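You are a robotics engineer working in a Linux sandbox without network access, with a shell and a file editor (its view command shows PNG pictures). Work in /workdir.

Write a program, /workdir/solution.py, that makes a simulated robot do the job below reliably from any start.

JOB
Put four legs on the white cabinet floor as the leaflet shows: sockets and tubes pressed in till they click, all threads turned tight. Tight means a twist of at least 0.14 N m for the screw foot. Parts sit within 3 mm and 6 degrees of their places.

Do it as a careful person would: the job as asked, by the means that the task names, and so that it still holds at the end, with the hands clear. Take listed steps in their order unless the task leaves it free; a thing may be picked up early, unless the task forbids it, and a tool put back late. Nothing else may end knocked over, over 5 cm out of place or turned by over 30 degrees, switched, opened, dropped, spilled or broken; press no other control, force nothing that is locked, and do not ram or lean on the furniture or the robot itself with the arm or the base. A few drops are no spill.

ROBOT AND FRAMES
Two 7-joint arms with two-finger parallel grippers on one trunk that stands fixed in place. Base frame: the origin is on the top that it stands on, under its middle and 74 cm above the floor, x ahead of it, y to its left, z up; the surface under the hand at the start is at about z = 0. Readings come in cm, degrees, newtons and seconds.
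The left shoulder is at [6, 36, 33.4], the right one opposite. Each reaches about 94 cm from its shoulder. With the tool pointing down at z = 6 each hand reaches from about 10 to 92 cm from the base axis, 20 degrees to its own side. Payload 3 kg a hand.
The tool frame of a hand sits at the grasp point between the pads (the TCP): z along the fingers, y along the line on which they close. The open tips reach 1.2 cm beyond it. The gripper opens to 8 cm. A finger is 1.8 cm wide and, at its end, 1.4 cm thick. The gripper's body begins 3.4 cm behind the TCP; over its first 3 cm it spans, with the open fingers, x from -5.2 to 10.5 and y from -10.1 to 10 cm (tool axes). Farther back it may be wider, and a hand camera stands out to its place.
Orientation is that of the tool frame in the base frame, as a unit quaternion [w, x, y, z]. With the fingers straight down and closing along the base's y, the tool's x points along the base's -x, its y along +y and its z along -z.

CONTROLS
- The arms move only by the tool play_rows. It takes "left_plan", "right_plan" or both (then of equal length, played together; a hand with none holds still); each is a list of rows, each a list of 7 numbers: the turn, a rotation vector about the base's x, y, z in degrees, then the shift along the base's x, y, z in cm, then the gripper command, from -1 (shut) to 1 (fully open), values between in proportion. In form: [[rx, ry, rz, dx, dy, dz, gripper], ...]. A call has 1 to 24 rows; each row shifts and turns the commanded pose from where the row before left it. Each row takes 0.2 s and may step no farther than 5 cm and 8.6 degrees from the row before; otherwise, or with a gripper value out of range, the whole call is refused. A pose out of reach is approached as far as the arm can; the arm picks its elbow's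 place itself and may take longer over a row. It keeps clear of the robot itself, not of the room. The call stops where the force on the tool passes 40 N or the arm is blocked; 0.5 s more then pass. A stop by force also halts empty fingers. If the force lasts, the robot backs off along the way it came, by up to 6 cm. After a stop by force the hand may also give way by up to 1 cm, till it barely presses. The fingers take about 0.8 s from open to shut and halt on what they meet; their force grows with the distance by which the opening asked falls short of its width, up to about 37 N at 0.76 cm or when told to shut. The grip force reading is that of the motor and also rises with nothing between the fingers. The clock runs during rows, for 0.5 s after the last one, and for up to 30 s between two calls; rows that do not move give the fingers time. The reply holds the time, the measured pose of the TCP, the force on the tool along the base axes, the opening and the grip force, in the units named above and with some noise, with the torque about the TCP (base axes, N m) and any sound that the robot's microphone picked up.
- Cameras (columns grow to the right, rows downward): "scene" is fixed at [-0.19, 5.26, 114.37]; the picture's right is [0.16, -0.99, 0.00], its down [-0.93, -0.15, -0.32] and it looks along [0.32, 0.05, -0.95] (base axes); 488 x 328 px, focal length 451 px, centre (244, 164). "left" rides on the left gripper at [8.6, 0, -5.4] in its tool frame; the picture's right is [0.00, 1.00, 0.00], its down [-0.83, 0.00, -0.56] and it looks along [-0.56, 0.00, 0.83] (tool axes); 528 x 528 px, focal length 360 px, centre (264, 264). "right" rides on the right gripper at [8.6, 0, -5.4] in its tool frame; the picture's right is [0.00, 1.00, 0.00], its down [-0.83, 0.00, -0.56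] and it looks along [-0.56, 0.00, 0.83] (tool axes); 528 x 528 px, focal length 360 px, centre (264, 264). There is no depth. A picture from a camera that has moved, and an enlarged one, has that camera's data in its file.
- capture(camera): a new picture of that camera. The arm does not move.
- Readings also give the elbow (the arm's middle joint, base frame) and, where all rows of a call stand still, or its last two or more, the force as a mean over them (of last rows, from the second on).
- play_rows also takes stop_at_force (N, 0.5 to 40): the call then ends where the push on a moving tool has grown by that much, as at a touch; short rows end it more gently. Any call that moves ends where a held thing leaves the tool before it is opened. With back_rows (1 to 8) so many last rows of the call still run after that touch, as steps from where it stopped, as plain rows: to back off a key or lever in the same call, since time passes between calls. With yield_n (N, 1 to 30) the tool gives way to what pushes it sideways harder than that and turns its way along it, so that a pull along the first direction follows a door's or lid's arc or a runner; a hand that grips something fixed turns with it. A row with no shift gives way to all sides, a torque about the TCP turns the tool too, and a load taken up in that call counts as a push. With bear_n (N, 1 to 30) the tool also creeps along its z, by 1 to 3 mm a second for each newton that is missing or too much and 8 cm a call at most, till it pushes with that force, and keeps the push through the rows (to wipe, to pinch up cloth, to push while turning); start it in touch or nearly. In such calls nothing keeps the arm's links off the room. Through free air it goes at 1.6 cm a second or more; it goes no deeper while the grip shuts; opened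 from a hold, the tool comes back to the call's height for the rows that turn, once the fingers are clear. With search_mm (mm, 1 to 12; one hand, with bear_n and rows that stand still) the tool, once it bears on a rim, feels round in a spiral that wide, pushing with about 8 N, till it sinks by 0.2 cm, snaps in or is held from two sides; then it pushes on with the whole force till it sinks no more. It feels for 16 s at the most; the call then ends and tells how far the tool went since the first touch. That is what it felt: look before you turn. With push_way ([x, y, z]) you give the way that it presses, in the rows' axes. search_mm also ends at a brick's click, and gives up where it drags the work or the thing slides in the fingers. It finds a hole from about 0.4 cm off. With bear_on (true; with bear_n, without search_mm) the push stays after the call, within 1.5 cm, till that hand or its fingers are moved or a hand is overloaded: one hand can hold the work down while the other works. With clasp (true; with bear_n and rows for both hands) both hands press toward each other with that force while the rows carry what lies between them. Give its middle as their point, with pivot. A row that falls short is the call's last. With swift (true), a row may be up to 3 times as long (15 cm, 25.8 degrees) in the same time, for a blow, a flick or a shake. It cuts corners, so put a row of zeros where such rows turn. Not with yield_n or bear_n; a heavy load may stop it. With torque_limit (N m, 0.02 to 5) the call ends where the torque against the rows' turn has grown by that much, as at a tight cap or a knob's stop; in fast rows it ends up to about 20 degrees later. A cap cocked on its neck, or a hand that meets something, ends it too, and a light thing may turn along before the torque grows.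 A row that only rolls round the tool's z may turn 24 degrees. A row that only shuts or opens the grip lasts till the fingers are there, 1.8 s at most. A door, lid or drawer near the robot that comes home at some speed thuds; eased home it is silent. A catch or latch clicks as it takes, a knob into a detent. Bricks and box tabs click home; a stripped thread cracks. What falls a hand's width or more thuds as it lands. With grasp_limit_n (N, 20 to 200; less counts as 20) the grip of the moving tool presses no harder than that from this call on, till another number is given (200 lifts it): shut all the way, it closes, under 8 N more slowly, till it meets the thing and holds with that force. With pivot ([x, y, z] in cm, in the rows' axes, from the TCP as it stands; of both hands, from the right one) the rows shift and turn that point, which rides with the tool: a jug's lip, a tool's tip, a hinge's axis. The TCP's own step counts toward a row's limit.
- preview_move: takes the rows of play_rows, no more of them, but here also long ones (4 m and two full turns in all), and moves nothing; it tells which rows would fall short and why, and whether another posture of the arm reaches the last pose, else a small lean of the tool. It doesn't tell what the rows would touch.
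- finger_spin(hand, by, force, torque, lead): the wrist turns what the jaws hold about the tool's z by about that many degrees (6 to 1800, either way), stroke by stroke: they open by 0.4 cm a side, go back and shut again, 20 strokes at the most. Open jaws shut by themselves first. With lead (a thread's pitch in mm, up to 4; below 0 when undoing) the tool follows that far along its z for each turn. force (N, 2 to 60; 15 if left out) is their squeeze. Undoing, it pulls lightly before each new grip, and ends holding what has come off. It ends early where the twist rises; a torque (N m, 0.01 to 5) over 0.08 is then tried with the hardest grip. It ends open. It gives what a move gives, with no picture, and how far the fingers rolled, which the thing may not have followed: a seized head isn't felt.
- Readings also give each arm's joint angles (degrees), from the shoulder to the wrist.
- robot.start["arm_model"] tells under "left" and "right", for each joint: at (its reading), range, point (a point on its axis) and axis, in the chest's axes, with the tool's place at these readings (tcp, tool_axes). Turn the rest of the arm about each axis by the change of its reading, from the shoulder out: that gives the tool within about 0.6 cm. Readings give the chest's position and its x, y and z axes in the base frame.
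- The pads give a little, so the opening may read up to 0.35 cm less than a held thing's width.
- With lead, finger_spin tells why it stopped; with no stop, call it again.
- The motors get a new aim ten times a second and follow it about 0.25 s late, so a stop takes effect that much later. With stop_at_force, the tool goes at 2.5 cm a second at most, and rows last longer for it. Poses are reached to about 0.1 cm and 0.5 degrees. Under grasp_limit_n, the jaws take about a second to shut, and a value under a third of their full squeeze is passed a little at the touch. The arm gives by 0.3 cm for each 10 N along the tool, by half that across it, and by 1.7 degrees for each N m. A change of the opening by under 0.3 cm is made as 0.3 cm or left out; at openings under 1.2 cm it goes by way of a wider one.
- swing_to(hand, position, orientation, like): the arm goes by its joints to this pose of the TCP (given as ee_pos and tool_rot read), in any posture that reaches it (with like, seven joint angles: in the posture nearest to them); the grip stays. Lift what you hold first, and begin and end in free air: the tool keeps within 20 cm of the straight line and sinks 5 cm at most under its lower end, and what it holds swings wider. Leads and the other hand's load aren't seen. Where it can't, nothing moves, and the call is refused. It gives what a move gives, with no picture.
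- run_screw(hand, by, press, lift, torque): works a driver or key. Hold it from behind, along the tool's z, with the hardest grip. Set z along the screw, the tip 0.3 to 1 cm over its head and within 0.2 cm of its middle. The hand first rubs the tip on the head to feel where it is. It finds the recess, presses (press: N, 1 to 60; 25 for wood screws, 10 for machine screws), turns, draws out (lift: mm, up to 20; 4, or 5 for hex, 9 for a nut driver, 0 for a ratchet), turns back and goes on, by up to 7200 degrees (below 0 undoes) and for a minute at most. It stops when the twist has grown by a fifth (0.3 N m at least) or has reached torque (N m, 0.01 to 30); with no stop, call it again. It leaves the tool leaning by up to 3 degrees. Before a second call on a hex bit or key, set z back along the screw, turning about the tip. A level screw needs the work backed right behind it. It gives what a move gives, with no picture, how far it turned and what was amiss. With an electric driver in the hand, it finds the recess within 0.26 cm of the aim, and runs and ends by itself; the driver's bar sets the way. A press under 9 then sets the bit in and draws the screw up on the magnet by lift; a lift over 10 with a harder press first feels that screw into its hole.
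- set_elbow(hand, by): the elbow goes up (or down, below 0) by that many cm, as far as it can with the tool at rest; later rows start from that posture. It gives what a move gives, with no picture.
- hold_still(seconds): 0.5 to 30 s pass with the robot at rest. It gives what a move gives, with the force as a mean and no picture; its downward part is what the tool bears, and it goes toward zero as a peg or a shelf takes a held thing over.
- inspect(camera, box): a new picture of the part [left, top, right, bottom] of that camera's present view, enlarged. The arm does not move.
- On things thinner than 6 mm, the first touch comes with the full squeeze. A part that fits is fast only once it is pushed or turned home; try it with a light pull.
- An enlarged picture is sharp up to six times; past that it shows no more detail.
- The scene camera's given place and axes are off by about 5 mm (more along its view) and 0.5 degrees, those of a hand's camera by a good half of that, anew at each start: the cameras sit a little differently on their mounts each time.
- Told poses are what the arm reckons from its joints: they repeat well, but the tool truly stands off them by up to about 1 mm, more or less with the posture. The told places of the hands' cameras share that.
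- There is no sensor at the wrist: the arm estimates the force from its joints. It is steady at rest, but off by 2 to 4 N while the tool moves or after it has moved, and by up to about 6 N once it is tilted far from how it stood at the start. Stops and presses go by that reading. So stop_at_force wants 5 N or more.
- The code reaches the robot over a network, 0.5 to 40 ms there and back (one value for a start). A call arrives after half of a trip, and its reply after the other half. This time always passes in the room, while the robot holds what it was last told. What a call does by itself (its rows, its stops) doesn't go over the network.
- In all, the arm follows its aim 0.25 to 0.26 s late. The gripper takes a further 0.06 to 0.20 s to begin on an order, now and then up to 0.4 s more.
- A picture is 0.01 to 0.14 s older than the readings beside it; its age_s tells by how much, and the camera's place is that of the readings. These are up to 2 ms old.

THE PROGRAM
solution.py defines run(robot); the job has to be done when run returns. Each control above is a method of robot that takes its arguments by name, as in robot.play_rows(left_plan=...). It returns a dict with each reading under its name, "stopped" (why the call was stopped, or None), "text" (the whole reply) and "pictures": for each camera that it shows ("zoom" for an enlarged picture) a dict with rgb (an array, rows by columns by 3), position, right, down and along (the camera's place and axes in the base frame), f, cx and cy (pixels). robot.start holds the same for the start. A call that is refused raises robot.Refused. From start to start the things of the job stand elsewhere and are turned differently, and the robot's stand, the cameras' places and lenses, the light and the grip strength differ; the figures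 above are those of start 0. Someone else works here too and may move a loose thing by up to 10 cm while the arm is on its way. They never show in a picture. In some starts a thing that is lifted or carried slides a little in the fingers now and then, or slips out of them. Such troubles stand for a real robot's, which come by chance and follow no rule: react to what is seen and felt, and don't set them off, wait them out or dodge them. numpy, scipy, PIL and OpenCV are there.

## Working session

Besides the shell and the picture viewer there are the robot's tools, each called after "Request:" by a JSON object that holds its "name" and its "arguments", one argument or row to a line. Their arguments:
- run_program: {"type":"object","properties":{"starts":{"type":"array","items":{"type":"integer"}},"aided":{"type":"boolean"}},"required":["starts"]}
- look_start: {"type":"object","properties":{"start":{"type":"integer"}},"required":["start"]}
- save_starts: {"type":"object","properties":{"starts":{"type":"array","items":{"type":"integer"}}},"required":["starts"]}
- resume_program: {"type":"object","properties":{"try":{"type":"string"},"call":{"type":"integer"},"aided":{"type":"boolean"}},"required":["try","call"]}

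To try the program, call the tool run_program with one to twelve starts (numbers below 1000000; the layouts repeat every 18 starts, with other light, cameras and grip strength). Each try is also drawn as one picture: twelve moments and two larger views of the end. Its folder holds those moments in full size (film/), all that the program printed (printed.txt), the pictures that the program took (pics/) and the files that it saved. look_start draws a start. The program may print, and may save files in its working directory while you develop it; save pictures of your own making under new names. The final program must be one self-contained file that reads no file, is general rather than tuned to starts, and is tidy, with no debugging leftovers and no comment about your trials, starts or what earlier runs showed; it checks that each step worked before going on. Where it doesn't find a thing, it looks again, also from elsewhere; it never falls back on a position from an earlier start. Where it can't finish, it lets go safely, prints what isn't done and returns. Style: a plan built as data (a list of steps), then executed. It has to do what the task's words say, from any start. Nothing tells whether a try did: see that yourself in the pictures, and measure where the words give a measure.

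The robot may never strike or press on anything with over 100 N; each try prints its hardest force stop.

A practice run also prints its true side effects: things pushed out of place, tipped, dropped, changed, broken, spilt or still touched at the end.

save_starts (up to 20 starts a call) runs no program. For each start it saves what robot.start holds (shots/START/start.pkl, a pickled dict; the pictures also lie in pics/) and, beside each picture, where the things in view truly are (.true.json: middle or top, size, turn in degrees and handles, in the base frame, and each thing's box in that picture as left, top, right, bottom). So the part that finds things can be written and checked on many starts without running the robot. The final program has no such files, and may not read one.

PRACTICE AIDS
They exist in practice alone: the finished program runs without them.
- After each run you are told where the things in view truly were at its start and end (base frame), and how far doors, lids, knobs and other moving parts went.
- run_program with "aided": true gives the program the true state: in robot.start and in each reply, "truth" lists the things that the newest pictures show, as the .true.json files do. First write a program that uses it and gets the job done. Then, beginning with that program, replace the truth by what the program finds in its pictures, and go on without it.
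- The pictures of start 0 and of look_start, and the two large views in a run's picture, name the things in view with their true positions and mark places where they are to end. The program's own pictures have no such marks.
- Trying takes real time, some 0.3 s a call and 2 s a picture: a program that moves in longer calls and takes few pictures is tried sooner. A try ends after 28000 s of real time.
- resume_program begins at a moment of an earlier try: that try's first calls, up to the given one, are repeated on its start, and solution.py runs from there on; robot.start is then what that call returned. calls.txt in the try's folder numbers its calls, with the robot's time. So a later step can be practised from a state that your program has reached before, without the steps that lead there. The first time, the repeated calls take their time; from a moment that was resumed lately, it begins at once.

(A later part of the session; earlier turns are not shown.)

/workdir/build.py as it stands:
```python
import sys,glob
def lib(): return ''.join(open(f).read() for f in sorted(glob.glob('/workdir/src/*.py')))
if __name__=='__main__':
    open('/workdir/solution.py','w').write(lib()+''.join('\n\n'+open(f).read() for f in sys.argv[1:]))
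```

```bash
cd /workdir && sed -n 1,420p runs/052_start274/calls.txt | awk '{printf "%s:%s:%s  ", $1,$2,$4} NR%8==0{print ""}'; ls runs/052_start274/pics | head -100 | tr '\n' ' '; cat dev/trace.py | head -120; cat mont.py
```

```text
1:5.0:play_rows  2:10.8:play_rows  3:13.6:swing_to  4:15.6:swing_to  5:16.7:hold_still  6:16.7:capture  7:18.3:swing_to  8:19.3:hold_still  
9:19.3:capture  10:21.3:swing_to  11:22.3:hold_still  12:22.3:capture  13:23.7:swing_to  14:24.8:hold_still  15:24.8:capture  16:27.0:swing_to  
17:28.0:hold_still  18:28.1:capture  19:29.6:swing_to  20:30.7:hold_still  21:30.7:capture  22:32.1:swing_to  23:33.2:hold_still  24:33.2:capture  
25:36.5:swing_to  26:37.5:hold_still  27:37.5:capture  28:40.0:swing_to  29:41.0:hold_still  30:41.0:capture  31:42.7:swing_to  32:43.7:hold_still  
33:43.8:capture  34:46.3:swing_to  35:49.4:swing_to  36:50.4:hold_still  37:50.5:capture  38:52.7:swing_to  39:53.8:hold_still  40:53.8:capture  
41:55.1:swing_to  42:56.2:hold_still  43:56.2:capture  44:58.5:swing_to  45:59.5:hold_still  46:59.6:capture  47:60.8:swing_to  48:61.8:hold_still  
49:61.8:capture  50:64.2:swing_to  51:65.2:hold_still  52:65.3:capture  53:68.8:swing_to  54:69.8:hold_still  55:69.9:capture  56:72.6:swing_to  
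57:73.7:hold_still  58:73.7:capture  59:75.4:swing_to  60:76.5:hold_still  61:76.5:capture  62:89.9:swing_to  63:90.9:hold_still  64:91.0:capture  
65:93.1:swing_to  66:94.1:hold_still  67:94.2:capture  68:97.3:swing_to  69:99.1:swing_to  70:100.2:hold_still  71:100.2:capture  72:102.7:swing_to  
73:103.8:hold_still  74:103.8:capture  75:111.8:swing_to  76:113.3:swing_to  77:114.3:hold_still  78:114.4:capture  79:116.0:swing_to  80:117.1:hold_still  
81:117.1:capture  82:118.6:swing_to  83:119.6:hold_still  84:119.7:capture  85:121.9:swing_to  86:123.0:hold_still  87:123.0:capture  88:125.0:swing_to  
89:126.1:hold_still  90:126.1:capture  91:127.8:swing_to  92:128.8:hold_still  93:128.8:capture  94:132.4:swing_to  95:133.4:hold_still  96:133.5:capture  
97:135.6:swing_to  98:136.7:hold_still  99:136.7:capture  100:138.4:swing_to  101:139.4:hold_still  102:139.5:capture  103:143.2:swing_to  104:146.1:swing_to  
105:147.2:hold_still  106:147.2:capture  107:149.6:swing_to  108:150.6:hold_still  109:150.6:capture  110:152.0:swing_to  111:153.0:hold_still  112:153.0:capture  
113:155.0:swing_to  114:156.0:hold_still  115:156.0:capture  116:157.2:swing_to  117:158.3:hold_still  118:158.3:capture  119:160.2:swing_to  120:161.3:hold_still  
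121:161.3:capture  122:164.4:swing_to  123:165.4:hold_still  124:165.4:capture  125:168.3:swing_to  126:169.3:hold_still  127:169.3:capture  128:171.2:swing_to  
129:172.2:hold_still  130:172.2:capture  131:185.0:swing_to  132:186.1:hold_still  133:186.1:capture  134:188.2:swing_to  135:189.2:hold_still  136:189.3:capture  
137:191.7:swing_to  138:193.5:swing_to  139:194.5:hold_still  140:194.6:capture  141:196.9:swing_to  142:198.0:hold_still  143:198.0:capture  144:207.6:swing_to  
145:209.8:swing_to  146:210.8:hold_still  147:210.8:capture  148:212.5:swing_to  149:213.6:hold_still  150:213.6:capture  151:215.6:swing_to  152:216.6:hold_still  
153:216.7:capture  154:219.2:swing_to  155:220.2:hold_still  156:220.3:capture  157:221.9:swing_to  158:222.9:hold_still  159:223.0:capture  160:225.5:swing_to  
161:226.5:hold_still  162:226.6:capture  163:230.0:swing_to  164:231.0:hold_still  165:231.0:capture  166:233.2:swing_to  167:234.3:hold_still  168:234.3:capture  
169:236.8:swing_to  170:237.8:hold_still  171:237.9:capture  172:241.5:swing_to  173:244.3:swing_to  174:245.3:hold_still  175:245.4:capture  176:247.6:swing_to  
177:248.6:hold_still  178:248.6:capture  179:250.3:swing_to  180:251.3:hold_still  181:251.3:capture  182:253.1:swing_to  183:254.1:hold_still  184:254.1:capture  
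185:256.1:swing_to  186:257.1:hold_still  187:257.2:capture  188:258.8:swing_to  189:259.8:hold_still  190:259.8:capture  191:264.3:swing_to  192:265.4:hold_still  
193:265.4:capture  194:268.4:swing_to  195:269.4:hold_still  196:269.5:capture  197:271.3:swing_to  198:272.4:hold_still  199:272.4:capture  200:286.9:swing_to  
201:287.9:hold_still  202:287.9:capture  203:290.1:swing_to  204:291.1:hold_still  205:291.1:capture  206:294.2:swing_to  207:296.1:swing_to  208:297.1:hold_still  
209:297.2:capture  210:299.5:swing_to  211:300.6:hold_still  212:300.6:capture  213:310.5:swing_to  214:313.3:swing_to  215:314.4:hold_still  216:314.4:capture  
217:316.1:swing_to  218:317.1:hold_still  219:317.2:capture  220:319.5:swing_to  221:320.6:hold_still  222:320.6:capture  223:323.3:swing_to  224:324.4:hold_still  
225:324.4:capture  226:326.2:swing_to  227:327.2:hold_still  228:327.2:capture  229:329.1:swing_to  230:330.2:hold_still  231:330.2:capture  232:333.0:swing_to  
233:334.1:hold_still  234:334.1:capture  235:336.6:swing_to  236:337.6:hold_still  237:337.7:capture  238:340.1:swing_to  239:341.1:hold_still  240:341.1:capture  
241:344.8:swing_to  242:347.2:swing_to  243:348.2:hold_still  244:348.2:capture  245:350.9:swing_to  246:351.9:hold_still  247:351.9:capture  248:353.6:swing_to  
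249:354.6:hold_still  250:354.7:capture  251:356.7:swing_to  252:357.7:hold_still  253:357.8:capture  254:359.2:swing_to  255:360.3:hold_still  256:360.3:capture  
257:362.1:swing_to  258:363.1:hold_still  259:363.1:capture  260:367.4:swing_to  261:368.4:hold_still  262:368.4:capture  263:371.3:swing_to  264:372.3:hold_still  
265:372.3:capture  266:374.1:swing_to  267:375.2:hold_still  268:375.2:capture  269:389.3:swing_to  270:390.3:hold_still  271:390.4:capture  272:392.5:swing_to  
273:393.6:hold_still  274:393.6:capture  275:396.0:swing_to  276:397.9:swing_to  277:399.0:hold_still  278:399.0:capture  279:401.0:swing_to  280:402.0:hold_still  
281:402.1:capture  282:415.2:swing_to  283:417.4:swing_to  284:418.4:hold_still  285:418.5:capture  286:420.4:swing_to  287:422.5:swing_to  288:423.6:hold_still  
289:423.6:capture  290:425.3:swing_to  291:426.3:hold_still  292:426.4:capture  293:428.5:swing_to  294:429.5:hold_still  295:429.5:capture  296:432.8:swing_to  
297:433.8:hold_still  298:433.9:capture  299:435.1:swing_to  300:436.2:hold_still  301:436.2:capture  302:438.0:swing_to  303:439.0:hold_still  304:439.0:capture  
305:442.3:swing_to  306:443.3:hold_still  307:443.3:capture  308:445.8:swing_to  309:446.8:hold_still  310:446.9:capture  311:449.2:swing_to  312:450.3:hold_still  
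313:450.3:capture  314:454.0:swing_to  315:456.5:swing_to  316:457.5:hold_still  317:457.6:capture  318:459.4:swing_to  319:460.4:hold_still  320:460.4:capture  
321:461.9:swing_to  322:462.9:hold_still  323:462.9:capture  324:464.9:swing_to  325:465.9:hold_still  326:466.0:capture  327:468.3:swing_to  328:469.3:hold_still  
329:469.4:capture  330:470.9:swing_to  331:471.9:hold_still  332:471.9:capture  333:475.8:swing_to  334:476.8:hold_still  335:476.8:capture  336:479.5:swing_to  
337:480.6:hold_still  338:480.6:capture  339:482.4:swing_to  340:483.4:hold_still  341:483.4:capture  342:495.3:swing_to  343:496.4:hold_still  344:496.4:capture  
345:498.5:swing_to  346:499.5:hold_still  347:499.6:capture  348:501.9:swing_to  349:503.7:swing_to  350:504.8:hold_still  351:504.8:capture  352:507.3:swing_to  
353:508.4:hold_still  354:508.4:capture  355:516.5:swing_to  356:518.2:swing_to  357:519.3:hold_still  358:519.3:capture  359:521.5:swing_to  360:522.6:hold_still  
361:522.6:capture  362:524.0:swing_to  363:525.0:hold_still  364:525.1:capture  365:527.5:swing_to  366:528.5:hold_still  367:528.6:capture  368:530.0:swing_to  
369:531.0:hold_still  370:531.0:capture  371:533.3:swing_to  372:534.3:hold_still  373:534.4:capture  374:537.5:swing_to  375:538.5:hold_still  376:538.5:capture  
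377:541.8:swing_to  378:542.8:hold_still  379:542.8:capture  380:545.2:swing_to  381:546.2:hold_still  382:546.3:capture  383:549.9:swing_to  384:553.1:swing_to  
385:554.1:hold_still  386:554.2:capture  387:556.4:swing_to  388:557.4:hold_still  389:557.5:capture  390:559.3:swing_to  391:560.4:hold_still  392:560.4:capture  
393:563.1:swing_to  394:564.2:hold_still  395:564.2:capture  396:565.4:swing_to  397:566.5:hold_still  398:566.5:capture  399:568.4:swing_to  400:569.4:hold_still  
401:569.5:capture  402:572.4:swing_to  403:573.5:hold_still  404:573.5:capture  405:576.3:swing_to  406:577.4:hold_still  407:577.4:capture  408:579.2:swing_to  
409:580.2:hold_still  410:580.3:capture  411:592.2:swing_to  412:593.2:hold_still  413:593.3:capture  414:595.4:swing_to  415:596.4:hold_still  416:596.5:capture  
417:599.5:swing_to  418:601.4:swing_to  419:602.4:hold_still  420:602.5:capture  000_left.json 000_left.png 000_right.json 000_right.png 000_scene.json 000_scene.png 008_left.json 008_left.png 011_left.json 011_left.png 015_left.json 015_left.png 018_left.json 018_left.png 022_left.json 022_left.png 025_left.json 025_left.png 029_left.json 029_left.png 032_left.json 032_left.png 036_left.json 036_left.png 039_left.json 039_left.png 044_right.json 044_right.png 048_right.json 048_right.png 051_right.json 051_right.png 055_right.json 055_right.png 058_right.json 058_right.png 062_right.json 062_right.png 066_right.json 066_right.png 069_right.json 069_right.png 073_right.json 073_right.png 077_right.json 077_right.png 080_right.json 080_right.png 085_left.json 085_left.png 089_left.json 089_left.png 094_left.json 094_left.png 097_left.json 097_left.png 1006_left.json 1006_left.png 1014_left.json 1014_left.png 1019_right.json 1019_right.png 101_left.json 101_left.png 1023_right.json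 1023_right.png 1028_right.json 1028_right.png 1040_right.json 1040_right.png 1043_right.json 1043_right.png 104_left.json 104_left.png 1051_right.json 1051_right.png 1057_right.json 1057_right.png 1070_right.json 1070_right.png 1082_right.json 1082_right.png 108_left.json 108_left.png 1091_right.json 1091_right.png 1096_left.json 1096_left.png 1099_left.json 1099_left.png 1103_left.json 1103_left.png 1112_left.json 1112_left.png 1115_left.json 1115_left.png 111_left.json 111_left.png 1124_left.json 1124_left.png import pickle, time, sys, traceback, faulthandler
faulthandler.enable(open('fault.txt','w'))
np.set_printoptions(suppress=True,precision=2,linewidth=200)
T={'t':0,'views':[],'n':0,'truth':[],'f':None,'depth':0}
def log(*a):
    if T['f'] is None: T['f']=open('log.txt','w')
    print('%6.1f %s'%(T['t'],' '*T['depth']),*a,file=T['f'],flush=True)
def pd(p): return '%s %s t%d q%.2f'%(p.kind.name,p.middle,round(tilt_of(p.pose)),p.quality)
def td(p):
    ts=[t for t in T['truth'] if t['name'].endswith(p.kind.name)]
    if not ts: return ''
    t=min(ts,key=lambda t:np.linalg.norm(p.middle-t['centre']))
    return 'err %s tilt %.1f/%s'%(p.middle-t['centre'],tilt_of(p.pose),t['tilt'])
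def gd(g):
    if not g: return '-'
    if g.stroke is not None: return '%s %s SHOVE c%.1f by %s from %s'%(g.arm.name,pd(g.part),g.cost,g.stroke,(g.part.pose@g.tool)[:3,3]-g.part.middle)
    W=g.part.pose@g.tool; G=np.linalg.inv(g.hold); k=np.hypot(*G[:2,3])/max(np.hypot(*G[:2,2]),1e-6) if np.hypot(*G[:2,2])>0.01 else .3
    return '%s %s %s c%.1f w%.1f z%.1f s%.1f p%d slant%d o%.1f'%(g.arm.name,pd(g.part),'fit' if g.fitting else 'ASIDE',g.cost,g.width,G[2,3]+k*G[2,2],k-.3,round(angle_between(G[:3,2],-UP)*np.sign(G[2,0]+1e-6)),round(angle_between(W[:3,2],-UP)),g.opening)
_call=Arm.call
def call(self,control,**k):
    r=_call(self,control,**k); T['t']=r.get('time',T['t']); T['n']+=1
    ex=[l for l in r.get('text','').splitlines() if l.startswith(('heard','stopped','fingers','strokes')) or 'since' in l]
    opts={a:b for a,b in k.items() if a not in('left_plan','right_plan','hand','position','orientation','like','seconds')}
    if control=='finger_spin': log('spin',self.name,self.joints.round(),self.tool[2,3].round(2),[l[:110] for l in r['text'].splitlines() if 'roll' in l][:1])
    elif ex or r.get('stopped'):
        log('.',control[:6],list(opts.values())[:2],self.tool[:3,3],'F',np.array(r[self.name+'_ft_force']),'o%.2f'%self.opening,[e.replace('the force on the tool changed by as much as was asked','felt').replace('tool went since the first touch','went').split(';')[0][:70] for e in ex] or r.get('stopped') or '')
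    return r
Arm.call=call
_sw=Arm.swing
def swing(self,q):
    q0=self.joints; ok=_sw(self,q); T['n']+=ok
    if not ok: log('REFUSED',q0.round(),q.round())
    elif self.chain.apart(self.joints,q)>9: log('OFF POSTURE',self.joints.round(),q.round())
    return ok
Arm.swing=swing
def snapshot(space):
    S=lambda s:s and (s.pose,s.half,s.rounding)
    return dict(floor=space.floor,bench=S(space.bench),screen=S(space.screen),furniture=[S(s) for s in space.furniture],leaflet=[S(s) for s in space.leaflet],misses=list(space.misses),
        parts=[(p.kind.name,p.pose.copy(),p.fitted,p.quality) for p in space.parts],
        arms=[dict(joints=a.joints,tool=a.tool,opening=a.opening,camera_error=a.camera_error,white=a.white,hold=a.hold,gripped=a.gripped,grip=a.grip,load=space.parts.index(a.load) if a.load in space.parts else None) for a in space.arms])
class Spy:
    def __init__(s,r): s.r=r
    def __getattr__(s,n): return getattr(s.r,n)
    def capture(s,**k):
        r=s.r.capture(**k); T['n']+=1; T['truth']=r.get('truth') or []; T['pic']={a:b for a,b in r['pictures'][k['camera']].items() if a!='rgb'}; return r
_take=take_view
def take_view(space,arm):
    v=_take(space,arm); v.k=len(T['views'])
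    T['views'].append(dict(by=sys._getframe(1).f_code.co_name,arm=arm.name,pic=T['pic'],truth=T['truth'],state=snapshot(space),t=T['t'],n=T['n']))
    return v
def wrap(name,before=None,after=None):
    f=globals()[name]
    def g(*a,**k):
        if before: log(name,before(*a,**k))
        t0=time.process_time(); T['depth']+=1
        try: r=f(*a,**k)
        except Setback as e:
            if not hasattr(e,'told'): e.told=1; log('SETBACK in',name,':',e,'view',len(T['views'])-1,'call',T['n'])
            raise
        finally: T['depth']-=1
        if after: log(name,'->',after(r,*a,**k),'(%.1fs cpu)'%(time.process_time()-t0))
        return r
    globals()[name]=g
    for s in PLAN:
        if s.action is f: s.action=g
        s.arguments=tuple(g if x is f else x for x in s.arguments)
wrap('note_parts',after=lambda r,space,views:'views %s\n'%[v.k for v in views]+'\n'.join('            '+pd(p) for p in space.loose()))
wrap('calibrate',after=lambda r,views,fl:(r[0][:3,3],len(r[1]),np.std(r[1]).round(2)))
wrap('next_grasp',after=lambda r,*a:gd(r))
wrap('recognise',after=lambda r,space,part,views:(r,[v.k for v in views],pd(part),td(part),'last %.2f'%fit(part,views[-1:],space.things(but=part),reaches=(0.2,))[1]))
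wrap('reach_for')
_bf=best_fits
def best_fits(*a,**k):
    T['fits']=_bf(*a,**k); return T['fits']
_ff=follow_floor
def follow_floor(space,views):
    before=space.floor; _ff(space,views); P,q=T['fits'][0]; e=place_points(P-before,HOLES)
    log('FLOOR','MOVED'*(space.floor is not before),'q',np.array([q for _,q in T['fits']]),'xy %.2f z %.2f'%(length(e[:,:2]).max(),np.abs(e[:,2]).max()),'at',P[:3,3],'tilt %.1f'%tilt_of(P),'legs',place_points(P,LEG_PLACES).tolist() and ' '.join(map(str,place_points(P,LEG_PLACES))))
_mv=Arm.move
def move(self,goal,*a,**k):
    r=_mv(self,goal,*a,**k); who=sys._getframe(1).f_code.co_name
    if who=='ease': log('EASE',self.joints.round())
    elif not r and not self.is_at(goal,0.45): log('SHORT',who,self.name,difference(self.tool,goal)[0],self.joints.round())
    return r
Arm.move=move
_ot=Arm.open_to
def open_to(self,w):
    _ot(self,w)
    if w==0: log('shut o%.2f'%self.opening)
Arm.open_to=open_to
wrap('pick_up',before=lambda space,g:gd(g),after=lambda r,space,g:'o%.2f'%g.arm.opening)
def lad(r,space,arm):
    T['views'][-1]['hold']=arm.hold
    v=T['last']; return 'SLID '*(arm.gripped is arm.hold)+'v%d moved %.2f hold %s axis %s q%.2f %s'%(len(T['views'])-1,r,arm.hold[:3,3],arm.hold[:3,2],fit(arm.load,[v],space.things(),reaches=(0.2,),by_colour=False)[1],td(arm.load))
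_t2=take_view
def take_view(space,arm):
    T['last']=_t2(space,arm); T['views'][-1]['by']=sys._getframe(1).f_code.co_name; return T['last']
wrap('look_at_load',after=lad)
wrap('shove',before=lambda space,g:gd(g)); wrap('carry'); wrap('lay_aside',before=lambda *a:'',after=lambda r,*a:'')
_db=draw_back
def draw_back(arm,opening):
    if arm.load: log('let go',pd(arm.load),'tool',arm.tool[:3,3]); T['views'][-1].setdefault('letgo',[]).append((arm.tool,arm.hold))
    _db(arm,opening)
wrap('put_in',after=lambda r,*a:(r.fitted,pd(r)))
wrap('check_in_place',after=lambda r,space,part,places,views:([v.k for v in views],pd(part),np.array(offsets_from(places,part.pose)),td(part)))
wrap('press_home',before=lambda *a:''); wrap('screw_tight',before=lambda *a:'')
wrap('fit_part',before=lambda space,kind,leg,f:'======== %s %s call %d'%(kind.name,leg,T['n']))
_of=offsets_from
def offsets_from(places,where):
    r=_of(places,where)
    if sys._getframe(1).f_code.co_name=='sits_right': log('final',where[:3,3],np.array(r),'q%.2f'%sys._getframe(1).f_locals['quality'])
    return r
wrap('check_leg',before=lambda *a:'',after=lambda *a:'ok'); wrap('survey',before=lambda *a:'')
wrap('take_bearings',after=lambda r,space:(space.bench.low,space.bench.high))
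_run=run
def run(robot):
    try: _run(Spy(robot))
    except Exception: log(traceback.format_exc()); print(traceback.format_exc())
    finally:
import sys, cv2, numpy as np, glob
run=sys.argv[1]; cols=int(sys.argv[2]); w=int(sys.argv[3])
ims=[]
for n in sys.argv[4:]:
    f=glob.glob(f'runs/{run}/pics/{int(n):03d}_*.png')[0]
    im=cv2.resize(cv2.imread(f),(w,w),interpolation=cv2.INTER_AREA)
    cv2.putText(im,f.split('/')[-1][:-4],(4,16),0,0.55,(0,255,255),2); ims.append(im)
while len(ims)%cols: ims.append(0*ims[0])
cv2.imwrite('pics/m1.png',np.vstack([np.hstack(ims[i:i+cols]) for i in range(0,len(ims),cols)]))
```

```bash
cd /workdir && python build.py dev/trace.py && tail -5 dev/trace.py && python mont.py 052_start274 4 400 44 48 51 55 58 62 66 69 73 77 80 85
```

```text
    try: _run(Spy(robot))
    except Exception: log(traceback.format_exc()); print(traceback.format_exc())
    finally:
        pickle.dump(dict(start={k:v for k,v in robot.start.items() if k!='pictures'},views=T['views']),open('trace.pkl','wb'))
```

Request:
{"name": "run_program", "arguments": {
  "starts": [274,275],
  "aided": true
}}

```text
start 274: the program ran to its end; ended at 2026 s after 1023 calls; force stops 0; side effects: none; picture: runs/053_start274/film.png
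truly, at the start (base frame, cm): leg socket middle [28.0, 36.5, 3.8], turned -90.0 degrees; leg socket middle [29.6, 55.9, 2.8], turned -114.0 degrees; leg socket middle [17.6, -14.0, 2.8], turned 144.0 degrees; leg socket middle [23.6, -29.2, 3.5], turned 103.0 degrees; leg tube middle [49.1, 40.2, 3.2], turned -124.0 degrees; leg tube middle [38.9, 53.1, 3.2], turned -117.0 degrees; leg tube middle [33.9, -10.2, 5.6], turned 151.0 degrees; leg tube middle [38.0, -23.0, 5.6], turned -90.0 degrees; screw foot middle [46.1, 33.2, 3.8], turned -98.0 degrees; screw foot middle [49.4, 53.6, 3.8], turned -40.0 degrees; screw foot middle [41.6, -16.2, 3.8], turned 140.0 degrees; screw foot middle [49.7, -20.6, 3.8], turned 88.0 degrees; leg leaflet middle [65.7, 10.2, 13.3], turned -89.0 degrees; cabinet floor middle [33.7, 12.0, 2.4], turned -90.0 degrees; leg kit board middle [35.5, 12.0, 1.8], turned -90.0 degrees
truly, at the end (base frame, cm): leg socket middle [26.2, 23.5, 4.3], turned -90.0 degrees; leg socket middle [41.2, 0.5, 4.3], turned 90.0 degrees; leg socket middle [41.2, 23.5, 4.3], turned 90.0 degrees; leg socket middle [26.2, 0.5, 4.3], turned 90.0 degrees; leg tube middle [26.2, 23.5, 8.3], turned -89.0 degrees; leg tube middle [41.2, 23.5, 8.3], turned -75.0 degrees; leg tube middle [26.2, 0.5, 8.3], turned -60.0 degrees; leg tube middle [41.2, 0.5, 8.3], turned -45.0 degrees; screw foot middle [26.2, 0.5, 11.7], turned -158.0 degrees; screw foot middle [26.2, 23.5, 11.7], turned 67.0 degrees; screw foot middle [41.2, 23.5, 11.7], turned 142.0 degrees; screw foot middle [41.2, 0.5, 11.7], turned 120.0 degrees
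Setback in "press in the near right tube": no tube was found.
Setback in "screw in the near left foot": the foot was not recognised from close by.
All four legs are fitted and tight.

start 275: the program ran to its end; ended at 1496 s after 695 calls; force stops 1, the hardest at 43 N; side effects: none; picture: runs/053_start275/film.png
truly, at the start (base frame, cm): leg socket middle [28.0, 26.5, 3.8], turned -90.0 degrees; leg socket middle [29.8, 44.9, 2.8], turned 6.0 degrees; leg socket middle [18.4, -27.6, 2.8], turned -112.0 degrees; leg socket middle [28.6, -40.3, 2.8], turned 39.0 degrees; leg tube middle [38.4, 33.0, 3.2], turned 87.0 degrees; leg tube middle [22.6, 43.2, 3.2], turned 30.0 degrees; leg tube middle [38.0, -22.5, 5.6], turned -90.0 degrees; leg tube middle [38.0, -33.0, 5.6], turned -90.0 degrees; screw foot middle [42.8, 25.6, 3.8], turned -162.0 degrees; screw foot middle [44.5, 42.9, 3.8], turned -77.0 degrees; screw foot middle [46.7, -22.5, 3.8], turned -90.0 degrees; screw foot middle [49.6, -40.4, 3.8], turned -13.0 degrees; leg leaflet middle [65.5, 2.2, 13.3], turned -93.0 degrees
truly, at the end (base frame, cm): leg socket middle [41.2, -9.5, 4.3], turned -90.0 degrees; leg socket middle [26.2, 13.5, 4.3], turned 90.0 degrees; leg socket middle [26.2, -9.5, 4.3], turned -90.0 degrees; leg socket middle [41.2, 13.5, 4.3], turned 90.0 degrees; leg tube middle [26.2, 13.5, 8.3], turned -29.0 degrees; leg tube middle [26.2, -9.5, 8.3], turned 45.0 degrees; leg tube middle [41.2, -9.5, 8.3], turned -75.0 degrees; leg tube middle [41.2, 13.5, 8.3], turned 15.0 degrees; screw foot middle [26.2, 13.5, 11.7], turned -146.0 degrees; screw foot middle [26.2, -9.5, 11.7], turned -122.0 degrees; screw foot middle [41.2, -9.5, 11.7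], turned -89.0 degrees; screw foot middle [41.2, 13.5, 11.7], turned 51.0 degrees
All four legs are fitted and tight.
```

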